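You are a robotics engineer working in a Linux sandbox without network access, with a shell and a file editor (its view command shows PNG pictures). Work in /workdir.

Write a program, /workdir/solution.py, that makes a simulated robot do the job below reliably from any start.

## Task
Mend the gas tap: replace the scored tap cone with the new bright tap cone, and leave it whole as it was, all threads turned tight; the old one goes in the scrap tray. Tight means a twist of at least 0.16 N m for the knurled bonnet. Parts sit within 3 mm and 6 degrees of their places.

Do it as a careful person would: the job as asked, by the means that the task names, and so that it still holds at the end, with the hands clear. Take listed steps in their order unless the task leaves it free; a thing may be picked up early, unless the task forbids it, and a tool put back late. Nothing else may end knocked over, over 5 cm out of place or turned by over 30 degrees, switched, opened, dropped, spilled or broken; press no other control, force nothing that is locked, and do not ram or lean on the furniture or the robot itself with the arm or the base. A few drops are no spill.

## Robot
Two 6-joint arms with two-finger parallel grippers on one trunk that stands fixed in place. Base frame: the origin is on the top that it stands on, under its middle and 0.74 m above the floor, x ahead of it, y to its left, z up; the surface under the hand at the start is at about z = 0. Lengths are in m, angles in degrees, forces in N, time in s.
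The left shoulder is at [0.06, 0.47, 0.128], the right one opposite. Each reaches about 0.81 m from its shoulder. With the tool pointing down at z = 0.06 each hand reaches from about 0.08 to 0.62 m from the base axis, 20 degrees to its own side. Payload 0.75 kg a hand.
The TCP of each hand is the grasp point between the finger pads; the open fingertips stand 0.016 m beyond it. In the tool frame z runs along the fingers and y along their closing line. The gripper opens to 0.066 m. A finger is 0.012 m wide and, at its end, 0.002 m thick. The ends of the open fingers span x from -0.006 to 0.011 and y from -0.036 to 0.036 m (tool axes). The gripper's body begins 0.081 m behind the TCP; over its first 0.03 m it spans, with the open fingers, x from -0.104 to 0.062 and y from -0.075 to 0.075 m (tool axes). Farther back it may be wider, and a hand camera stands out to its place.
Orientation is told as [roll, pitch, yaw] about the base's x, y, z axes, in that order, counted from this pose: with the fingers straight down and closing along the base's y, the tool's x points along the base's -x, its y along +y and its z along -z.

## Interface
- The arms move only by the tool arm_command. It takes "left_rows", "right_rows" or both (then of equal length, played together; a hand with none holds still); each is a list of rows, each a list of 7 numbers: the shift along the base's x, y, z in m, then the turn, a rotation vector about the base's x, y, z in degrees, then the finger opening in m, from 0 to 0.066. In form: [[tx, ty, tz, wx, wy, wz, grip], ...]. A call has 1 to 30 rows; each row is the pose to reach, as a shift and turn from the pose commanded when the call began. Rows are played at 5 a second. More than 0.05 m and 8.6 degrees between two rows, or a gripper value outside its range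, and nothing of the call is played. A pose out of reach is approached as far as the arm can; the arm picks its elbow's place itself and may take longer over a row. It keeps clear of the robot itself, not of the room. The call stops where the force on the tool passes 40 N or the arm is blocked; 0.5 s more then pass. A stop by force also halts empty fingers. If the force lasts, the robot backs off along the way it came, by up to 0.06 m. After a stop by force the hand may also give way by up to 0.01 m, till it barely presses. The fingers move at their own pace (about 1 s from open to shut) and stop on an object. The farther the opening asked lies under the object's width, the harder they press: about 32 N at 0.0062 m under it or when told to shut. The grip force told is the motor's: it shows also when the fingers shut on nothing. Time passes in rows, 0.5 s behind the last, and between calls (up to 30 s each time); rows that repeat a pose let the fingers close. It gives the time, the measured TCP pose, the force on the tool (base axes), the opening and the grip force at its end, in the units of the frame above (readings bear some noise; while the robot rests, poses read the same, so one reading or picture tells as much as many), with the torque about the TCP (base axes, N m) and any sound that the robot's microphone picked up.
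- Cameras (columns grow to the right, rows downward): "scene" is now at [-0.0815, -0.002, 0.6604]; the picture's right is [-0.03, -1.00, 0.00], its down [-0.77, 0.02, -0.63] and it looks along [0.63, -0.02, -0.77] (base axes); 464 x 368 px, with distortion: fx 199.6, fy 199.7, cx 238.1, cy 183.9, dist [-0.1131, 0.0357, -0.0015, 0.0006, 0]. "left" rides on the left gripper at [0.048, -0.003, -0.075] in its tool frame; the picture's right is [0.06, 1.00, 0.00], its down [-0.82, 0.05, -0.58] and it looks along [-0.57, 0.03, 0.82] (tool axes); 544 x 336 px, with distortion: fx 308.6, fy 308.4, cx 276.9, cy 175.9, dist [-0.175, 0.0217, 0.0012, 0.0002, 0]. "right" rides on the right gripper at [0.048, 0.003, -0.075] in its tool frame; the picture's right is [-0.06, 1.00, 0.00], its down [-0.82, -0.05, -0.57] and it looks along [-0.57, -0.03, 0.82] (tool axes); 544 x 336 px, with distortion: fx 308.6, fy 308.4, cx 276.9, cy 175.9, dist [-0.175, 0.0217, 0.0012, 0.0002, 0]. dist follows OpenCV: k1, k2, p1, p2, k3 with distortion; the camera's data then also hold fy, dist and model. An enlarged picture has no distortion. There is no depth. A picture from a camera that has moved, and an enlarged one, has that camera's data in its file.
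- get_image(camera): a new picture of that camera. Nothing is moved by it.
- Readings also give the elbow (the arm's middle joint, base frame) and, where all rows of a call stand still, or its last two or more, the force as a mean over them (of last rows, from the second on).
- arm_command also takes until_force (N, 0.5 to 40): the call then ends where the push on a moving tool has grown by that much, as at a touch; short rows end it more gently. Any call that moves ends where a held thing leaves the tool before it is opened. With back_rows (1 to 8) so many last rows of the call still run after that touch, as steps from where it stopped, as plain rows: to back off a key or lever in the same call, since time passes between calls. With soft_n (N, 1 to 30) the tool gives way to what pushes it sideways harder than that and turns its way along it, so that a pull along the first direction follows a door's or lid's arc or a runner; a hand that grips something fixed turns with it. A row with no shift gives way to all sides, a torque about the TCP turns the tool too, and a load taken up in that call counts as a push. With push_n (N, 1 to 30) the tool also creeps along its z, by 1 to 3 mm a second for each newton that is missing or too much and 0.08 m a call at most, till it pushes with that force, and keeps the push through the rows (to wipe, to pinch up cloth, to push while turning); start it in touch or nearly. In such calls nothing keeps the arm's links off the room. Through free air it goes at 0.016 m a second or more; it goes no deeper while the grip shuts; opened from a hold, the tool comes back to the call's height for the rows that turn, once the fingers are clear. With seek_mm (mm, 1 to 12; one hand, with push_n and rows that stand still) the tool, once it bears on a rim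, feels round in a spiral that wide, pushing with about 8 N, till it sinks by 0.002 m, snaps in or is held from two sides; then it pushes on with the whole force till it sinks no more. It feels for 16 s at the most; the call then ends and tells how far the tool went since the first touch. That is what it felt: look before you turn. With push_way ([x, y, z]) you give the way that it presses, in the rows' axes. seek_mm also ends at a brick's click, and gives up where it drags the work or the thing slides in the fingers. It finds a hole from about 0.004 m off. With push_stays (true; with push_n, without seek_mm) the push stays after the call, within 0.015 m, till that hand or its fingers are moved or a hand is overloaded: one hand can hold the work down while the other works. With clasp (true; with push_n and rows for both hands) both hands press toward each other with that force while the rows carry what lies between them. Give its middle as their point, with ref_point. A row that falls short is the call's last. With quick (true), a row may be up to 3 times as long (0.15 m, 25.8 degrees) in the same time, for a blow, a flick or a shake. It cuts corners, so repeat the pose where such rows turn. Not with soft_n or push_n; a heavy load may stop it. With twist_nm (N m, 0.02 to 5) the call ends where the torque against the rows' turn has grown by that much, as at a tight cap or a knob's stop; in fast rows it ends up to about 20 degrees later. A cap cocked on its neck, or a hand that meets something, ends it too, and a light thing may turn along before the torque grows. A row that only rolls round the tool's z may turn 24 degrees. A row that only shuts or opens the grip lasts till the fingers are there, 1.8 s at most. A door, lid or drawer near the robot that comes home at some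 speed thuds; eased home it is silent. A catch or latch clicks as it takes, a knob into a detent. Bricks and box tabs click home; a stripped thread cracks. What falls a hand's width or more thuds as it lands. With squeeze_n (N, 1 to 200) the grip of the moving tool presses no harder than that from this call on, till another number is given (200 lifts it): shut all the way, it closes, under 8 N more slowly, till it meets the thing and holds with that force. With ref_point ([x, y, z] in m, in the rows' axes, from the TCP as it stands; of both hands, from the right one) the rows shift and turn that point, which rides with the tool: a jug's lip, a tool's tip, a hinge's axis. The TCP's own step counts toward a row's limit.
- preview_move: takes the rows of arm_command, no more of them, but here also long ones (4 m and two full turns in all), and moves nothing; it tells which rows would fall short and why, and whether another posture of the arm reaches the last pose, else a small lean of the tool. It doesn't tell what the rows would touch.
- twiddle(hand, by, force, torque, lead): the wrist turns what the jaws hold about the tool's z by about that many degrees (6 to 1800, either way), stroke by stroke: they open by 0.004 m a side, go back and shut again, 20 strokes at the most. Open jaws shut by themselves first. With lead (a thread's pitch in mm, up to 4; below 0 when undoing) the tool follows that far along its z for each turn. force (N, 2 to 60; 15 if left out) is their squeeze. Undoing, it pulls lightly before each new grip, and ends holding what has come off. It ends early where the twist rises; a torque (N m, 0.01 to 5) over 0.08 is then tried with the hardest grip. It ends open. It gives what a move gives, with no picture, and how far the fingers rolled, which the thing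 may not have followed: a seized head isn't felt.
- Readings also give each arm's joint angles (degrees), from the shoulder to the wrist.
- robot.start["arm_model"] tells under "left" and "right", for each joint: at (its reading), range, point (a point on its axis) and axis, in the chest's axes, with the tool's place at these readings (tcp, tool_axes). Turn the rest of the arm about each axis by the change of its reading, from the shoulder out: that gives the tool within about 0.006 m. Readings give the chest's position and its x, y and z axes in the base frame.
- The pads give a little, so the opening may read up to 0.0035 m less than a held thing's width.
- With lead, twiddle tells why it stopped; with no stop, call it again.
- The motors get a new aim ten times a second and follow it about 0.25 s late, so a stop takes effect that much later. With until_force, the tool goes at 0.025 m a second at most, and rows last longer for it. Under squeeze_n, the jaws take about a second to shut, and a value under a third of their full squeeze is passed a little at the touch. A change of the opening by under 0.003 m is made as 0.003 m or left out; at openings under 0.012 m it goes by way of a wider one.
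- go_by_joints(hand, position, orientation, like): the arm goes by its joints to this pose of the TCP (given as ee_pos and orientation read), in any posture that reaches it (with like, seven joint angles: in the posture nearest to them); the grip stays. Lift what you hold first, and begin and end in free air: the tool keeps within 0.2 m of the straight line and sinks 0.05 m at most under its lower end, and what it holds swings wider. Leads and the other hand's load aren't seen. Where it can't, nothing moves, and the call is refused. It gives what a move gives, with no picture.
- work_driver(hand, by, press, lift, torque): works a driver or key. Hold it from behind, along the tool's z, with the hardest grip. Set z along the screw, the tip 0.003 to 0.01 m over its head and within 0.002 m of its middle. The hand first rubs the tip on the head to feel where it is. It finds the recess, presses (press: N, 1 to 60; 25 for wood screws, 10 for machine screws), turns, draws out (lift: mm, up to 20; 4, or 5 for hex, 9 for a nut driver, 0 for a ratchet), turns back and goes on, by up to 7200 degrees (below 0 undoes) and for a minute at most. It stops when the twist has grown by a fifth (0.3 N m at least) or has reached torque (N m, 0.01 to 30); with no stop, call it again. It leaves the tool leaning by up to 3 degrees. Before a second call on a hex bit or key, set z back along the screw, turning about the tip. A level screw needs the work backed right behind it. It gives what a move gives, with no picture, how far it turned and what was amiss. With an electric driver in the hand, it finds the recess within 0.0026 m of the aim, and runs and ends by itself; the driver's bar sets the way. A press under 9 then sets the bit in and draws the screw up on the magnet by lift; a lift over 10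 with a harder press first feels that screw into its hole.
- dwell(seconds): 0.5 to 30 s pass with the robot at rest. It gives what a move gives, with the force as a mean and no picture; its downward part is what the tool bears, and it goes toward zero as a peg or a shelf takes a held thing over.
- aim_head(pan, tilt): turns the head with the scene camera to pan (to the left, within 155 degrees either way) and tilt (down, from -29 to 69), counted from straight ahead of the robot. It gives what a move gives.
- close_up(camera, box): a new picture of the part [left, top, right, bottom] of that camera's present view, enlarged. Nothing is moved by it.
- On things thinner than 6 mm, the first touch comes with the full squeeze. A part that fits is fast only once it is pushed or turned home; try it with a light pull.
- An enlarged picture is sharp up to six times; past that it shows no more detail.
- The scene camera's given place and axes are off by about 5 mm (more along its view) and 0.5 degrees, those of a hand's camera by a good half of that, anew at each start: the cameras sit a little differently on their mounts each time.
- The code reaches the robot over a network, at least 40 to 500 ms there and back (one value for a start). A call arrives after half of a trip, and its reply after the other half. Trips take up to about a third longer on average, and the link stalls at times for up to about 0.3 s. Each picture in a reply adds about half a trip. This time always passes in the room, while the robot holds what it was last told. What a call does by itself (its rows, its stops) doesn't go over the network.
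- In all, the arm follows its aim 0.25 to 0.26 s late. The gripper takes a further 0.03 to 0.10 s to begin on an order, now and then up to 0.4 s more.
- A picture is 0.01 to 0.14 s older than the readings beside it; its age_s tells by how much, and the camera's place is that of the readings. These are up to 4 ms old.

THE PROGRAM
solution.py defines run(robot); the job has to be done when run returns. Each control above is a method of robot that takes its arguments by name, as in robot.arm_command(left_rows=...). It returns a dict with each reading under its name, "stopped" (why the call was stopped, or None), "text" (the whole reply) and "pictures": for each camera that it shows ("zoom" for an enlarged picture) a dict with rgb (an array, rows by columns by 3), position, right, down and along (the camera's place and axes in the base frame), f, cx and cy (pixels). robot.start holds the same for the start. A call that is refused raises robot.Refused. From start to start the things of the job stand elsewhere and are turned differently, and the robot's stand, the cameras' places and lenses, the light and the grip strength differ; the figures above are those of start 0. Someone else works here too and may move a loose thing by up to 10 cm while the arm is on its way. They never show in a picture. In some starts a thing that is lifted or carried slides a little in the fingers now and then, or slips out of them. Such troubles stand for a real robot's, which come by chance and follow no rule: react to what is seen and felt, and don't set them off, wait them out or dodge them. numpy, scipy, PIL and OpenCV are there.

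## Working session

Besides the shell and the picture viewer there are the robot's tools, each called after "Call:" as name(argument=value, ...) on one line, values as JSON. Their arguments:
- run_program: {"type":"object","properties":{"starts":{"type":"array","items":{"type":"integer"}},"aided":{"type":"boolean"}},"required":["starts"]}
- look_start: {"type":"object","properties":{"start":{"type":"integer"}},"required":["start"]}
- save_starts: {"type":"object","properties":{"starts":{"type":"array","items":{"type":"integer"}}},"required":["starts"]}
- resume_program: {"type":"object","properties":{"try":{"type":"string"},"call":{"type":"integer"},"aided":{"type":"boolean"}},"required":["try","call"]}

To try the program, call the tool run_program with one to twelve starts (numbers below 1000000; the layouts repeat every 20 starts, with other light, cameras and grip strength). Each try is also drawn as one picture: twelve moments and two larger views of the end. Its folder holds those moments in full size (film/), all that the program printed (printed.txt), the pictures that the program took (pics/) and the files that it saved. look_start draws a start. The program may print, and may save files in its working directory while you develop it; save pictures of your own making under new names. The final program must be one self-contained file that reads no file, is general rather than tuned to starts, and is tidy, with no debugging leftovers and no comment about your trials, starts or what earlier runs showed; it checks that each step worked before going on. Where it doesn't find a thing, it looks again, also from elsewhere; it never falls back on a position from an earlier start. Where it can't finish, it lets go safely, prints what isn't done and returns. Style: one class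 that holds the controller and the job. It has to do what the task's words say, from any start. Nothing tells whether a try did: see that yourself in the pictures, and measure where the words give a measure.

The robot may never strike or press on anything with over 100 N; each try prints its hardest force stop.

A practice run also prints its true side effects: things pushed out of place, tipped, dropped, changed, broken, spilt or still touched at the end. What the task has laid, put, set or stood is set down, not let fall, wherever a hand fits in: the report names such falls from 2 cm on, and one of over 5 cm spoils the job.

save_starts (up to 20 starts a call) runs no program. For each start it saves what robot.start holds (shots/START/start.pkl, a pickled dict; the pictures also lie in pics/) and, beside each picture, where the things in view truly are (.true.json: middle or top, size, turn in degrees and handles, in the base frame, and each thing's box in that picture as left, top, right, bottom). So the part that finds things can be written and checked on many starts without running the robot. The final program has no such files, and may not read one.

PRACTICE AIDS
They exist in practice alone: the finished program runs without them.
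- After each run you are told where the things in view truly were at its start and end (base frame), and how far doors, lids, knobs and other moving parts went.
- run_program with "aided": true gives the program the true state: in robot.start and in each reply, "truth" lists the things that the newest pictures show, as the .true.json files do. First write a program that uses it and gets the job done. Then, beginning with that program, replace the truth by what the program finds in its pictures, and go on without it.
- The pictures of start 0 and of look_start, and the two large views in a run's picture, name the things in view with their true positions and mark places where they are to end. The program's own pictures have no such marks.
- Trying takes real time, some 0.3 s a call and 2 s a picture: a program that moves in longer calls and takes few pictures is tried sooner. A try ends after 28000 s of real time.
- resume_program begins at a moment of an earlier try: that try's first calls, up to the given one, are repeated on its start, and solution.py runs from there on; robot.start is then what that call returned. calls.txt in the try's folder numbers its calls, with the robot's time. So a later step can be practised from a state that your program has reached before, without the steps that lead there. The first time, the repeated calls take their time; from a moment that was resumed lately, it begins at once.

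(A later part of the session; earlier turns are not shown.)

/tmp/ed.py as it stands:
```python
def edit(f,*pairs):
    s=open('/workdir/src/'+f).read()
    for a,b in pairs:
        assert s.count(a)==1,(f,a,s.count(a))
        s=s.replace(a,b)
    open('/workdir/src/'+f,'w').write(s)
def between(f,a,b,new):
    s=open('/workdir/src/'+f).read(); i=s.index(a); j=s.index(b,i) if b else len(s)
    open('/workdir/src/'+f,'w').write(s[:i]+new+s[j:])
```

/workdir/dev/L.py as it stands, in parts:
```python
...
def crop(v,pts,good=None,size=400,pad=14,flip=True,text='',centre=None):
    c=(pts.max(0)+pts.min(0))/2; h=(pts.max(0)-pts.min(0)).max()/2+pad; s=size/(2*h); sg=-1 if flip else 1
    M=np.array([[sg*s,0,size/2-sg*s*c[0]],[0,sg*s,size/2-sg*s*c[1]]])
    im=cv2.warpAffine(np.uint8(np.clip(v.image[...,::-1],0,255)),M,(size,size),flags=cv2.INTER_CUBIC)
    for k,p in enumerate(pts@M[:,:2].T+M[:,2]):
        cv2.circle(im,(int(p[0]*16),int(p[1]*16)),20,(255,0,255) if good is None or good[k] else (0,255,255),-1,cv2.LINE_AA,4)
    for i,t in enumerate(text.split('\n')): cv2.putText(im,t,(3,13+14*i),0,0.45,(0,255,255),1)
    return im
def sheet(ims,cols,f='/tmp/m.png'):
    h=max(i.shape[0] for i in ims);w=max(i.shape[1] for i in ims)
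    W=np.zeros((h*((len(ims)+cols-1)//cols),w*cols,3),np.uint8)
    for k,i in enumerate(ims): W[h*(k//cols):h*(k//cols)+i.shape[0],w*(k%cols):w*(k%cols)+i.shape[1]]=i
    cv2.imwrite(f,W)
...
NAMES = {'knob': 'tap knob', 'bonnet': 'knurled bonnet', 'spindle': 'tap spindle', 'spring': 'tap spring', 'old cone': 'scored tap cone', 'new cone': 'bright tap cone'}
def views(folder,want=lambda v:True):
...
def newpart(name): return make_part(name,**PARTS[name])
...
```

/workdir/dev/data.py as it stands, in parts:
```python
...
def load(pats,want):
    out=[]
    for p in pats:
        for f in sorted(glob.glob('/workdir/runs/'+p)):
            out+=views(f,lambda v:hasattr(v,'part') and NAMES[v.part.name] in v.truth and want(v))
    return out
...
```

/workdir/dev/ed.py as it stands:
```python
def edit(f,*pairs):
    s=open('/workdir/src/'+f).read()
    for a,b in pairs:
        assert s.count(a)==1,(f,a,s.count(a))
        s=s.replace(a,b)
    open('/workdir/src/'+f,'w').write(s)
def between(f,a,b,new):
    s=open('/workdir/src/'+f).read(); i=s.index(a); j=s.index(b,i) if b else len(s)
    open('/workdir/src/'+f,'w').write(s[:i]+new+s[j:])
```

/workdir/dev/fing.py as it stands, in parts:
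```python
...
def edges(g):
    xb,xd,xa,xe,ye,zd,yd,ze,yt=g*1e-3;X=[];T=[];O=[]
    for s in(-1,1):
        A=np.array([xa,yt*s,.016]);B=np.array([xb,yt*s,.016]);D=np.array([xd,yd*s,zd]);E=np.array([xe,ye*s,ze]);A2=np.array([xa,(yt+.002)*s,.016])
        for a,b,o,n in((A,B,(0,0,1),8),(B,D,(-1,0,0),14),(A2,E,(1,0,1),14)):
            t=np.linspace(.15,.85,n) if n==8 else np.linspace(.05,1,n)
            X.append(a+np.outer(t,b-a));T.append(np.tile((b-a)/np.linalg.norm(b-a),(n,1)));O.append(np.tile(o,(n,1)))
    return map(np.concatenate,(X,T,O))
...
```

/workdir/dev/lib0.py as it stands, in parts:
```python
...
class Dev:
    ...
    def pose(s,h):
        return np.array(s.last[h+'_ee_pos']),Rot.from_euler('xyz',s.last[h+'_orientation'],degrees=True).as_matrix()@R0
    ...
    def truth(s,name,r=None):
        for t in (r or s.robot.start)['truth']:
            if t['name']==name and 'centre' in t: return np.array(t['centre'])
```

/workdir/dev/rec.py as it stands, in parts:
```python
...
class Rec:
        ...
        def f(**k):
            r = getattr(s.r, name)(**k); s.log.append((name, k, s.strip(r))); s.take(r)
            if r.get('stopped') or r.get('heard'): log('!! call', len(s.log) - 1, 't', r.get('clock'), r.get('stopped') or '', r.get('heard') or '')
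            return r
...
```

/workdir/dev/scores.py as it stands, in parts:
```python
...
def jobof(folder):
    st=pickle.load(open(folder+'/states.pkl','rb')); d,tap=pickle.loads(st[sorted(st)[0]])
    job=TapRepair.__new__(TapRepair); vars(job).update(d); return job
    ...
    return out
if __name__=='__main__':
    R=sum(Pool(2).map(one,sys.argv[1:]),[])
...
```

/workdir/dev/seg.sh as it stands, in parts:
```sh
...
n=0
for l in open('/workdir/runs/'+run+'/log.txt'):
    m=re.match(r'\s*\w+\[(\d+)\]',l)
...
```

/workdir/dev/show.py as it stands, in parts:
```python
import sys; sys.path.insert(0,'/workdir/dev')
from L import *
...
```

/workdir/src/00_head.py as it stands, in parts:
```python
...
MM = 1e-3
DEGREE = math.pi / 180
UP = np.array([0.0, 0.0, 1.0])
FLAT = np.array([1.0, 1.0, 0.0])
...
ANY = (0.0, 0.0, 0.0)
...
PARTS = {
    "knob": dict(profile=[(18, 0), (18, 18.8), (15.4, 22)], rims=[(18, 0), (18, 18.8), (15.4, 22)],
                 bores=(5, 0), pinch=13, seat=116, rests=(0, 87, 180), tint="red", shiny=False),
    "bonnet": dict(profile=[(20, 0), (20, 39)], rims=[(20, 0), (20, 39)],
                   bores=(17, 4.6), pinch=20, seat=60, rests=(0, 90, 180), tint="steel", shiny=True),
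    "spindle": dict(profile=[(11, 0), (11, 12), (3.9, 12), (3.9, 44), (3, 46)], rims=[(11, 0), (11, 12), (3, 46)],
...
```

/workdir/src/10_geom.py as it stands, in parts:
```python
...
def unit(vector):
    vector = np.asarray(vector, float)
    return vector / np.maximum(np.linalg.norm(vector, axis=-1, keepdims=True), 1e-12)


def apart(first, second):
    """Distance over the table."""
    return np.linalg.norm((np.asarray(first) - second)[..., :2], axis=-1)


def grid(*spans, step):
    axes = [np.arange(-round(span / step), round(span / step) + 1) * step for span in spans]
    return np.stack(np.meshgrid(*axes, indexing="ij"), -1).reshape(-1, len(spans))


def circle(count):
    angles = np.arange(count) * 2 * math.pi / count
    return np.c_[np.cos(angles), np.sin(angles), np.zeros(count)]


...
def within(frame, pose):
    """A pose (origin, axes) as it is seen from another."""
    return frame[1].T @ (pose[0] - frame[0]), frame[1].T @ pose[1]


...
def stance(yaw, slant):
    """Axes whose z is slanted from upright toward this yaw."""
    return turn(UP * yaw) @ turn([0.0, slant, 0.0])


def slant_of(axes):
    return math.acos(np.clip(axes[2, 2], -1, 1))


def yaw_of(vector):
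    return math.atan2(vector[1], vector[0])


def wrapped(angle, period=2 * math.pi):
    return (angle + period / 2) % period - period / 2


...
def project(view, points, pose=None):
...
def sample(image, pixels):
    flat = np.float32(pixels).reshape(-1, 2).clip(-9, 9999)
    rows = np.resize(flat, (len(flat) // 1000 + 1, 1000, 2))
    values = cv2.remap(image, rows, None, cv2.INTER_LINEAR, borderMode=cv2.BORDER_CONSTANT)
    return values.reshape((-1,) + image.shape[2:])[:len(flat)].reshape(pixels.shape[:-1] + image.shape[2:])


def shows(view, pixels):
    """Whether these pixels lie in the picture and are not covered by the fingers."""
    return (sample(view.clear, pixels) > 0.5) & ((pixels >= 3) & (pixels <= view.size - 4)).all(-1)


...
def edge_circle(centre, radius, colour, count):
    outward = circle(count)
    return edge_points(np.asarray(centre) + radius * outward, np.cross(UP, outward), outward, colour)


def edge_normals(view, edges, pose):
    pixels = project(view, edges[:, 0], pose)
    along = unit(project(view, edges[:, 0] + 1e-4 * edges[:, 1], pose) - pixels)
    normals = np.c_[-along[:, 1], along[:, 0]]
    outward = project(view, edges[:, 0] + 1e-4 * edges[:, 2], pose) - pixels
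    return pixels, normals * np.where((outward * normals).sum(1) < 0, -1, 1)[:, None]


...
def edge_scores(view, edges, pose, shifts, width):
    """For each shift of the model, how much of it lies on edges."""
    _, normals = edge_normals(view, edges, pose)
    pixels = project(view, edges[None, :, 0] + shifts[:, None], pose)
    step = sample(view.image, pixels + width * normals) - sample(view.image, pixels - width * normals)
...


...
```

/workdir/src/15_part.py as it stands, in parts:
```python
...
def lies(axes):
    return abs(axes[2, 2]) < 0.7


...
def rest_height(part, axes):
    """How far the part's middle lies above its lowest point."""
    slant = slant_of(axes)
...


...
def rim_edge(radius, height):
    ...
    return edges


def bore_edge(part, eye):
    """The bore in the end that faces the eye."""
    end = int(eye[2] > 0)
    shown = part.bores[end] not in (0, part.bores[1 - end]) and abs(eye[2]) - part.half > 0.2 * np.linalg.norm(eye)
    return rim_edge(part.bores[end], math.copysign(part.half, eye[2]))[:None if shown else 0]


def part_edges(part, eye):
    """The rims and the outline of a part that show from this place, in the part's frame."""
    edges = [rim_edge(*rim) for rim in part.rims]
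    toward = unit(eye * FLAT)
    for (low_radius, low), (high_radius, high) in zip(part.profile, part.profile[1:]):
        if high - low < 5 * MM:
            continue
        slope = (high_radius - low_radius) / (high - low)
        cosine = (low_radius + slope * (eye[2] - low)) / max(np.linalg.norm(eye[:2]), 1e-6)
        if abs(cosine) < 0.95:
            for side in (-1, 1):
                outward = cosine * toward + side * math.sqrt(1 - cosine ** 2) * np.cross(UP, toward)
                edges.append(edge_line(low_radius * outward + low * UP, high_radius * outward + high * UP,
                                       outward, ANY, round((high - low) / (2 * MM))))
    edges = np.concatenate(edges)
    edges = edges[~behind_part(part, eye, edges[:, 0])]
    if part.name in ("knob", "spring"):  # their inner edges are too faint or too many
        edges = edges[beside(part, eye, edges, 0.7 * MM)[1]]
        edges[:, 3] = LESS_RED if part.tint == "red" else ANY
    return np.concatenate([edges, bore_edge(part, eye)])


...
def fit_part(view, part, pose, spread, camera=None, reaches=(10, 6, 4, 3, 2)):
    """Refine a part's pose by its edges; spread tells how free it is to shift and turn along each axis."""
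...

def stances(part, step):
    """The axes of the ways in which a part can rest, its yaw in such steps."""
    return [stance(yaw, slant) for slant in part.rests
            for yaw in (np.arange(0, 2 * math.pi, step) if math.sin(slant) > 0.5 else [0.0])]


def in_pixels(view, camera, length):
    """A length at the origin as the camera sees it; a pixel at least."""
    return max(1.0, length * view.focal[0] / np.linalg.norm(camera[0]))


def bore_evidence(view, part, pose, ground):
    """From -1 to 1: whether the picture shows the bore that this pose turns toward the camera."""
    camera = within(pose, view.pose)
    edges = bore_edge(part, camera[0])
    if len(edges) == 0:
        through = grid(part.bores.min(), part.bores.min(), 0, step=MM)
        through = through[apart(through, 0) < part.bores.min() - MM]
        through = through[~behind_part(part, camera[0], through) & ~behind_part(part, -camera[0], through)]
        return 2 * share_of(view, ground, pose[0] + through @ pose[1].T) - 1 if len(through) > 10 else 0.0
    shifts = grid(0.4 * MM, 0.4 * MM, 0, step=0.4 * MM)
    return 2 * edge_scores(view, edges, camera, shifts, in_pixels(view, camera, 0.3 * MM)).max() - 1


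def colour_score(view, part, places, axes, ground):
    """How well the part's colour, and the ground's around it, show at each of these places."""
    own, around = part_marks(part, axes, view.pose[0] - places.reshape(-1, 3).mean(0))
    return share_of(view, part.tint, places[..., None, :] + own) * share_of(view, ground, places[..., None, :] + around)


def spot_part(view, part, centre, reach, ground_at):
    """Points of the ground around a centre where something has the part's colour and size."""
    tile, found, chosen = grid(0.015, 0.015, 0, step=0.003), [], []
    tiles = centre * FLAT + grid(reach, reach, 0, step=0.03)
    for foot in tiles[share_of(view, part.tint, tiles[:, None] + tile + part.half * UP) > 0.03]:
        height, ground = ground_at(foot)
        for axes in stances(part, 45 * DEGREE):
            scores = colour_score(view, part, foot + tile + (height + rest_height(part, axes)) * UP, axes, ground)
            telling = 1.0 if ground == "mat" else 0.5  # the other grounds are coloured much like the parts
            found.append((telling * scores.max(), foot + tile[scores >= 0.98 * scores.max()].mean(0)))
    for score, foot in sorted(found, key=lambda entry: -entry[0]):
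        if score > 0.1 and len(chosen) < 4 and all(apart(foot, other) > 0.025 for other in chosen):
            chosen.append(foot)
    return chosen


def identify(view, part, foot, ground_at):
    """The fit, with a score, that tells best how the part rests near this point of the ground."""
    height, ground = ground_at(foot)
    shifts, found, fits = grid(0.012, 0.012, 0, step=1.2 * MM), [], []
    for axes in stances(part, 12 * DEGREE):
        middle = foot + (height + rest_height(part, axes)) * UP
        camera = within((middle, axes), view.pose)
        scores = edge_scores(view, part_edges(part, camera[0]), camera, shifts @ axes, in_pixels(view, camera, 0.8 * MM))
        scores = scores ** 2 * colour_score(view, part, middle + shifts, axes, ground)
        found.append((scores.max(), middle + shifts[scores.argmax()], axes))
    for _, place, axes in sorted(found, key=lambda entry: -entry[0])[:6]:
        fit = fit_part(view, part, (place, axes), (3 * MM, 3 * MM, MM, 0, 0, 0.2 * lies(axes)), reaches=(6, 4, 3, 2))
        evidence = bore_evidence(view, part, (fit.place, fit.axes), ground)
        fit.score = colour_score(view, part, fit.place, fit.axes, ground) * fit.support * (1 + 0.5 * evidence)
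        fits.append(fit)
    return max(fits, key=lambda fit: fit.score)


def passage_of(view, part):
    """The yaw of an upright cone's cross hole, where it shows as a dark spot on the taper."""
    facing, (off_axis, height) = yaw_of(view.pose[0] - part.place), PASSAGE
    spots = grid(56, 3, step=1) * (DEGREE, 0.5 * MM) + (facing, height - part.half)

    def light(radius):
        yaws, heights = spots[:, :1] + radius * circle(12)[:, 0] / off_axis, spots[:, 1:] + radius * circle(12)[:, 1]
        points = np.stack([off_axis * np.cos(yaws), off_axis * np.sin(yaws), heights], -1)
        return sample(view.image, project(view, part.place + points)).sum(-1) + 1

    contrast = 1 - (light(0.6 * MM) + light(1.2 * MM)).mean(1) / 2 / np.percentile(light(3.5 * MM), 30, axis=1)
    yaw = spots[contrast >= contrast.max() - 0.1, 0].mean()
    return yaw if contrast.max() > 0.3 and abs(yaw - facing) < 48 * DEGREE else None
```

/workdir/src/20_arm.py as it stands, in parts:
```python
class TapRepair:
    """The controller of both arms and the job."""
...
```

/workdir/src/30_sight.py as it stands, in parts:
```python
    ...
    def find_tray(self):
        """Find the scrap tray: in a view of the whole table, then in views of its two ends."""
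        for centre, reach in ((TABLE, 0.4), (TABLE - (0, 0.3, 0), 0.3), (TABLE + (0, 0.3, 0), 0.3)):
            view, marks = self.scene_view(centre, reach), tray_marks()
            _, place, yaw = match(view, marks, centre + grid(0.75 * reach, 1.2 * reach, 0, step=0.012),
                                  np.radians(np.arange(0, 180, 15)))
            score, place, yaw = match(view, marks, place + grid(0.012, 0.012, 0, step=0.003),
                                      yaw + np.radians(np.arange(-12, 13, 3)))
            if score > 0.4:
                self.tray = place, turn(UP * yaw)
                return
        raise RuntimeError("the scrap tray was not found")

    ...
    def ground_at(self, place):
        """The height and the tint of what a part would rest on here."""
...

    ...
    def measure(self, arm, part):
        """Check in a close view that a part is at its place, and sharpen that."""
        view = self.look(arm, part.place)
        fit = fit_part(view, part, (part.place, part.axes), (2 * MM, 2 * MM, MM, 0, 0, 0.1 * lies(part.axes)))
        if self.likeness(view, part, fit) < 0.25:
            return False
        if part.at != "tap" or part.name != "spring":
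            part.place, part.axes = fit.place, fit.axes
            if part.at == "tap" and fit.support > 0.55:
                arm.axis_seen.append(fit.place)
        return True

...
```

```bash
cd /workdir && cat > /tmp/e.py <<'EOF'
import sys; sys.path.insert(0,'/workdir/dev')
from ed import *
between('15_part.py','def bore_edge','def part_edges','''def facing_end(part, eye):
    """The end that this eye sees well: 0 for the foot, 1 for the top, or None."""
    return int(eye[2] > 0) if abs(eye[2]) - part.half > 0.2 * np.linalg.norm(eye) else None


''')
edit('15_part.py',
('''    return np.concatenate([edges, bore_edge(part, eye)])
''','''    end = facing_end(part, eye)
    if end is None or part.bores[end] in (0, part.bores[1 - end]):
        return edges
    return np.concatenate([edges, rim_edge(part.bores[end], (2 * end - 1) * part.half)])
'''))
between('15_part.py','def stances','def in_pixels','''def stances(slants, step):
    """Axes at these slants, their yaw in such steps."""
    return [stance(yaw, slant) for slant in slants
            for yaw in (np.arange(0, 2 * math.pi, step) if math.sin(slant) > 0.3 else [0.0])]


''')
between('15_part.py','def bore_evidence','def colour_score','''def bore_evidence(view, part, pose):
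    """From -1 to 1: whether the end that faces the camera has its own bore and not that of the other end."""
    camera = within(pose, view.pose)
    end = facing_end(part, camera[0])
    if end is None:
        return 0.0
    shifts, width = grid(1.2 * MM, 1.2 * MM, 0, step=0.4 * MM), in_pixels(view, camera, 0.4 * MM)
    own, other = (edge_scores(view, rim_edge(bore, (2 * end - 1) * part.half), camera, shifts, width).max() if bore else 0.35
                  for bore in (part.bores[end], part.bores[1 - end]))
    return own - other


def coil_evidence(view, part, pose):
    """From -1 to 1: whether the stripes on a spring run the way its coils do."""
    camera = within(pose, view.pose)
    coils = np.concatenate([edge_circle(height * UP, part.radius - 0.7 * MM, ANY, 36) for height in np.arange(-4.5, 5, 0.5) * MM])
    coils = coils[coils[:, 2] @ unit(camera[0] * FLAT) > 0.3]
    coils[:, 2] = UP
    pixels, normals = edge_normals(view, coils, camera)
    across, along = (np.sum((sample(view.image, pixels + way) - sample(view.image, pixels - way)) ** 2) + 40 * len(pixels)
                     for way in (normals, normals[:, ::-1] * (1, -1)))
    return (across - along) / (across + along)


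def evidence(view, part, pose):
    """A factor around 1 for how well the inner pattern of a part shows."""
    if part.name == "spring":
        return 0.5 + 1.2 * max(coil_evidence(view, part, pose), -0.3)
    return 1 + 0.6 * bore_evidence(view, part, pose) if part.name in ("knob", "bonnet") else 1.0


''')
edit('15_part.py',("for axes in stances(part, 45 * DEGREE):","for axes in stances(part.rests, 45 * DEGREE):"))
between('15_part.py','def identify','def passage_of','''def identify(view, part, foot, ground_at, leaning=False):
    """The fit, with a score, that tells best how the part rests, or leans on something, near this point of the ground."""
    height, ground = ground_at(foot)
    shifts, found, fits = grid(0.012, 0.012, 0, step=1.2 * MM), [], []
    for axes in stances(part.rests[1] + np.radians([-40, -25, -12, 15] if leaning else []) if leaning else part.rests, 12 * DEGREE):
        middle = foot + (height + rest_height(part, axes)) * UP
        camera = within((middle, axes), view.pose)
        scores = edge_scores(view, part_edges(part, camera[0]), camera, shifts @ axes, in_pixels(view, camera, 0.8 * MM))
        scores = scores ** 2 * colour_score(view, part, middle + shifts, axes, ground)
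        place = middle + shifts[scores.argmax()]
        found.append((scores.max() * evidence(view, part, (place, axes)), place, axes))
    for _, place, axes in sorted(found, key=lambda entry: -entry[0])[:6]:
        fit = fit_part(view, part, (place, axes), freedom(part, axes, 3 * MM), reaches=(6, 4, 3, 2))
        fit.score = fit.support * colour_score(view, part, fit.place, fit.axes, ground) * evidence(view, part, (fit.place, fit.axes))
        fits.append(fit)
    return max(fits, key=lambda fit: fit.score)


''')
edit('15_part.py',('def stances(','''def freedom(part, axes, shift):
    """The spread for fitting a part that rests with these axes; a lying spring's outline does not tell its yaw."""
    return shift, shift, MM, 0, 0, 0.15 * (lies(axes) and part.name != "spring")


def stances('''))
edit('30_sight.py',("(2 * MM, 2 * MM, MM, 0, 0, 0.1 * lies(part.axes)))","freedom(part, part.axes, 2 * MM))"))
EOF
python3 /tmp/e.py; cat > dev/ident.py <<'EOF'
import sys; sys.path.insert(0,'/workdir/dev')
from L import *
from multiprocessing import Pool
import time
cv2.setNumThreads(1)
o=dict(a.split('=') for a in sys.argv[1:] if '=' in a); names=o.get('names','').replace('_',' ').split(',')
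def ground_for(folder,v):
    job=TapRepair.__new__(TapRepair); job.tap=v.tap; job.tray=None
    t=v.truth.get('scrap tray')
    try: job.tray=pickle.loads(sorted(pickle.load(open(folder+'/states.pkl','rb')).items())[0][1])[0]['tray']
    except Exception: pass
    if not isinstance(job.tray,tuple): job.tray=None
    return job.ground_at
def one(folder):
    out=[]; last=None
    for v in views(folder,lambda v:hasattr(v,'gap') and v.cam=='zoom' and hasattr(v,'part') and v.stack[-1] in('sight','drop') and (names==[''] or v.part.name in names)):
        part=newpart(v.part.name); t=v.truth.get(NAMES[part.name]); g=ground_for(folder,v)
        e,a=v.pose; r=a@np.r_[(v.size/2-v.centre)/v.focal,1]; foot=(e+r*(part.half-e[2])/r[2])*FLAT
        true=None if t is None else np.array(t['centre'])-v.true_tap+v.tap[0]
        there=true is not None and apart(true,foot)<0.014
        if there and t['tilt']<5 and o.get('up','1')=='0': continue
        if not there and (true is not None and apart(true,foot)<0.04 or v.call%int(o.get('thin',1))): continue
        t0=time.time(); f=identify(v,part,foot,g); lean=False
        if f.score<float(o.get('lean',0)):
            h=identify(v,part,foot,g,True)
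            if h.score*0.85>f.score: f=h; f.score*=.85; lean=True
        s=slant_of(f.axes)/DEGREE; ok=None
        if there:
            ds=min(abs(s-t['tilt']),abs(180-s-t['tilt']) if part.name=='spring' else 999)
            dy=abs(wrapped(yaw_of(f.axes[:,2])+math.pi/2-t['yaw']*DEGREE,math.pi))/DEGREE if abs(t['tilt']-90)<4 else 0
            ok=ds<14 and dy<14 and apart(true,f.place)<0.011
        pts=project(v,f.edges[::2,0],f.pose) if hasattr(f,'edges') else np.zeros((0,2))
        c=project(v,foot+part.half*UP+.035*circle(8)@v.pose[1].T)
        im=crop(v,np.concatenate([c,np.clip(pts,c.min(0),c.max(0))]),size=200,pad=0,text='%s\nt%s/%d %.2f%s'%(v.tag,t and t['tilt'],s,f.score,' L'*lean))
        out.append(SimpleNamespace(name=part.name,there=there,ok=ok,score=f.score,ev=evidence(v,part,(f.place,f.axes)),tag=v.tag,tilt=t and t['tilt'],im=im,t=time.time()-t0))
    return out
if __name__=='__main__':
    R=sum(Pool(2).map(one,[f for p in sys.argv[1:] if '=' not in p for f in sorted(glob.glob('/workdir/runs/'+p))],1),[]); ims=[]
    for n in PARTS:
        T=sorted([r for r in R if r.name==n and r.there],key=lambda r:r.score); F=sorted([r for r in R if r.name==n and not r.there],key=lambda r:-r.score)
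        if not T+F: continue
        d=lambda r:'%.2f/%.1f(%s t%s)'%(r.score,r.ev,r.tag,r.tilt)
        print(n,'true',len(T),'median %.2f'%np.median([r.score for r in T] or [0]),'low',*map(d,T[:4])); print('   wrong',*[d(r) for r in T if not r.ok][:8]); print('   false',len(F),*map(d,F[:4]))
        ims+=[r.im for r in T if not r.ok or r.score<.5 or (o.get('all') and r.tilt>5)]+[r.im for r in F[:3] if r.score>.4]
    print('time',np.mean([r.t for r in R]))
    if ims: sheet(ims[:48],8)
EOF
export OMP_NUM_THREADS=1 OPENBLAS_NUM_THREADS=1; time python3 dev/ident.py '030_*' '033_*' '032_start5' names=spring,knob,bonnet thin=2 all=1
```

```text
knob true 33 median 0.78 low 0.46/1.2(030s24#58 t85) 0.53/1.0(030s22#60 t85) 0.54/1.0(030s27#56 t90) 0.56/1.1(033s19#129 t85)
   wrong
   false 0
bonnet true 46 median 1.00 low 0.49/1.0(030s27#143 t90) 0.54/1.4(030s27#137 t90) 0.61/1.0(033s5#262 t90) 0.62/1.0(033s5#230 t90)
   wrong
   false 27 0.40/1.0(033s5#1044 t90) 0.37/1.0(033s5#1046 t90) 0.25/1.1(033s5#1016 t90) 0.24/1.0(033s5#1038 t90)
spring true 42 median 0.85 low 0.38/1.5(033s16#326 t90) 0.40/1.3(030s24#206 t90) 0.44/1.4(033s16#328 t90) 0.48/1.4(030s27#209 t90)
   wrong 0.40/1.3(030s24#206 t90) 0.54/1.5(033s16#324 t90)
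   false 29 0.27/1.2(033s16#362 t90) 0.27/1.3(033s16#450 tNone) 0.25/0.9(033s16#416 tNone) 0.23/1.4(033s16#396 t90)
time 0.3657927984571726
real	0m44.215s
user	1m4.100s
sys	0m3.020s
```

View /tmp/m.png

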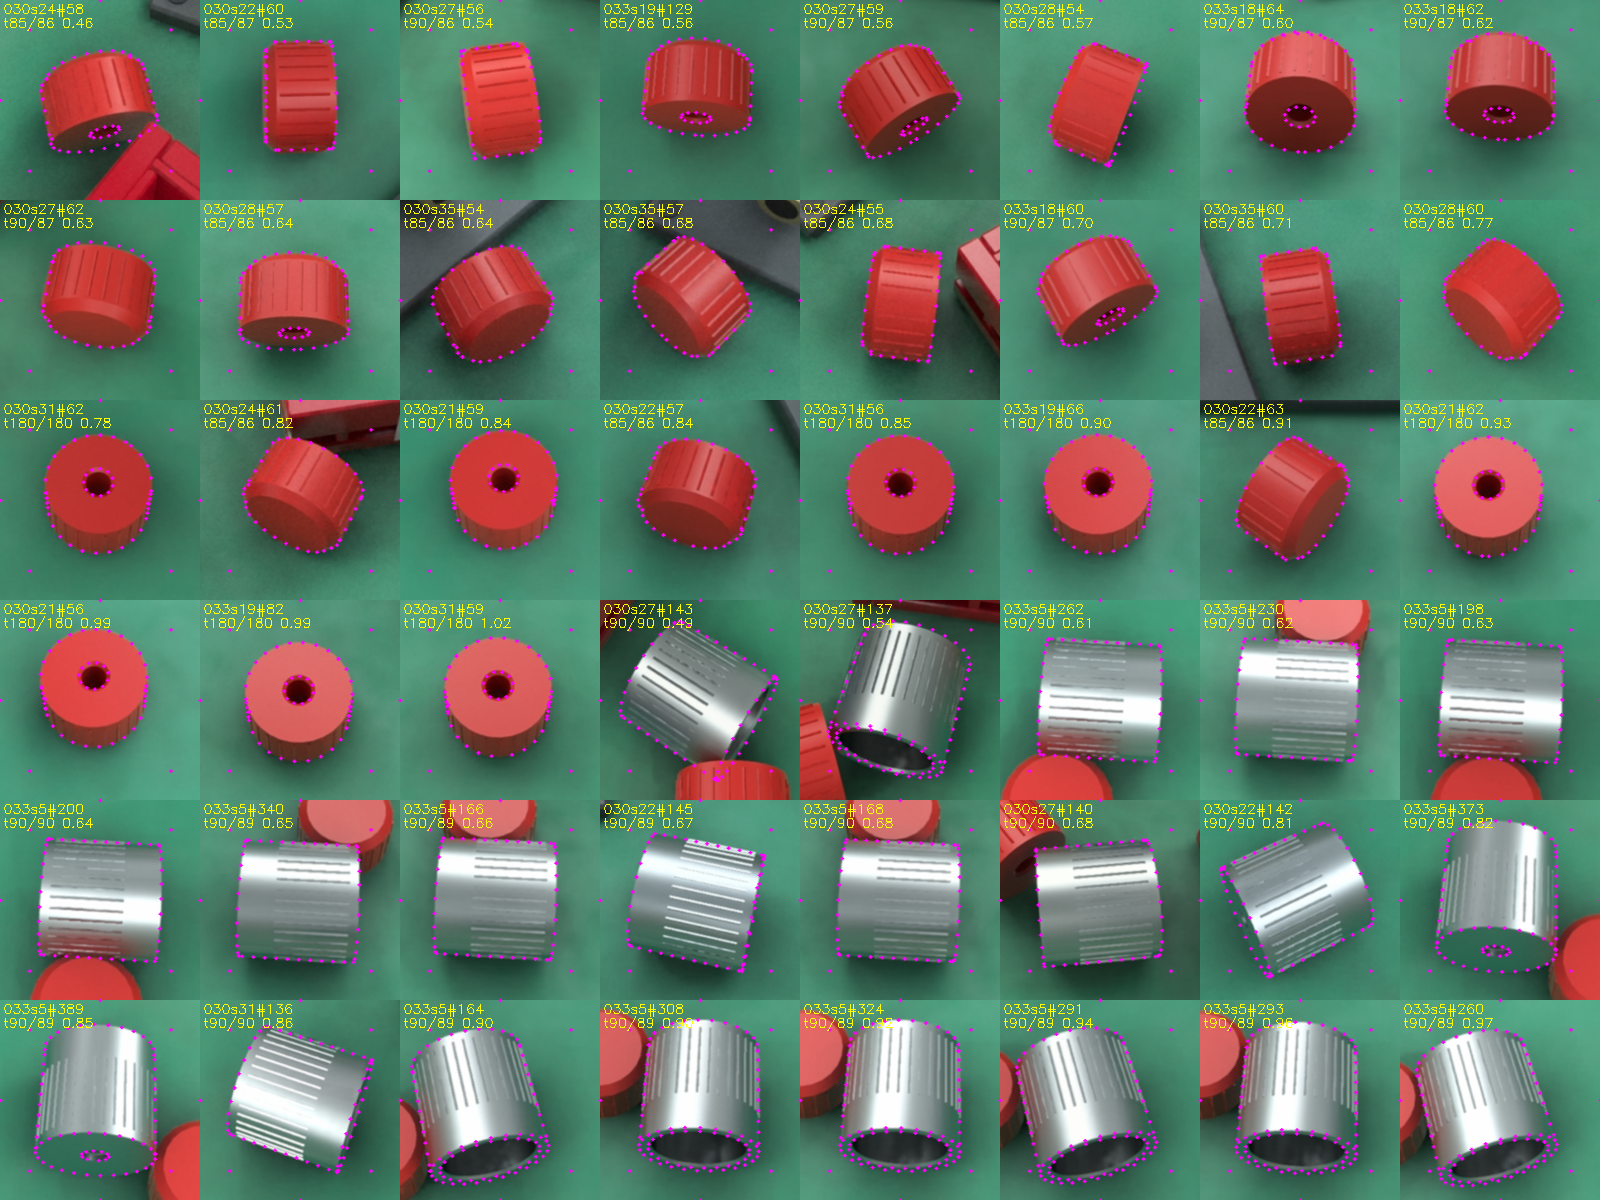

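```bash
cd /workdir && export OMP_NUM_THREADS=1 OPENBLAS_NUM_THREADS=1; time python3 dev/ident.py '030_*' '033_*' names=spring,spindle,old_cone,new_cone thin=3 lean=0.55 up=0
```

```text
spindle true 18 median 0.75 low 0.35/1.0(030s28#175 t102) 0.52/1.0(030s31#176 t102) 0.60/1.0(030s27#174 t102) 0.61/1.0(033s16#202 t102)
   wrong
   false 23 0.37/1.0(033s17#228 t77) 0.29/1.0(033s17#258 t77) 0.25/1.0(033s17#324 t77) 0.22/1.0(033s17#231 t77)
spring true 20 median 0.58 low 0.42/1.3(030s24#206 t90) 0.42/1.5(033s16#326 t90) 0.44/1.4(033s16#328 t90) 0.49/1.5(030s24#209 t90)
   wrong 0.44/1.4(033s16#328 t90) 0.54/1.4(030s27#209 t90) 0.54/1.5(033s16#324 t90)
   false 15 0.29/1.3(033s16#396 t90) 0.28/1.1(033s16#450 tNone) 0.26/1.2(033s16#423 tNone) 0.25/0.9(033s16#417 tNone)
old cone true 27 median 0.72 low 0.52/1.0(033s19#460 t84) 0.55/1.0(030s24#241 t84) 0.59/1.0(030s24#247 t84) 0.62/1.0(030s22#252 t84)
   wrong
   false 0
new cone true 4 median 0.66 low 0.56/1.0(033s5#702 t82) 0.59/1.0(033s5#688 t82) 0.72/1.0(033s5#700 t82) 0.76/1.0(033s5#748 t82)
   wrong
   false 1 0.24/1.0(033s5#690 t82)
time 0.8727876610226102
real	0m53.710s
user	1m35.818s
sys	0m0.746s
```

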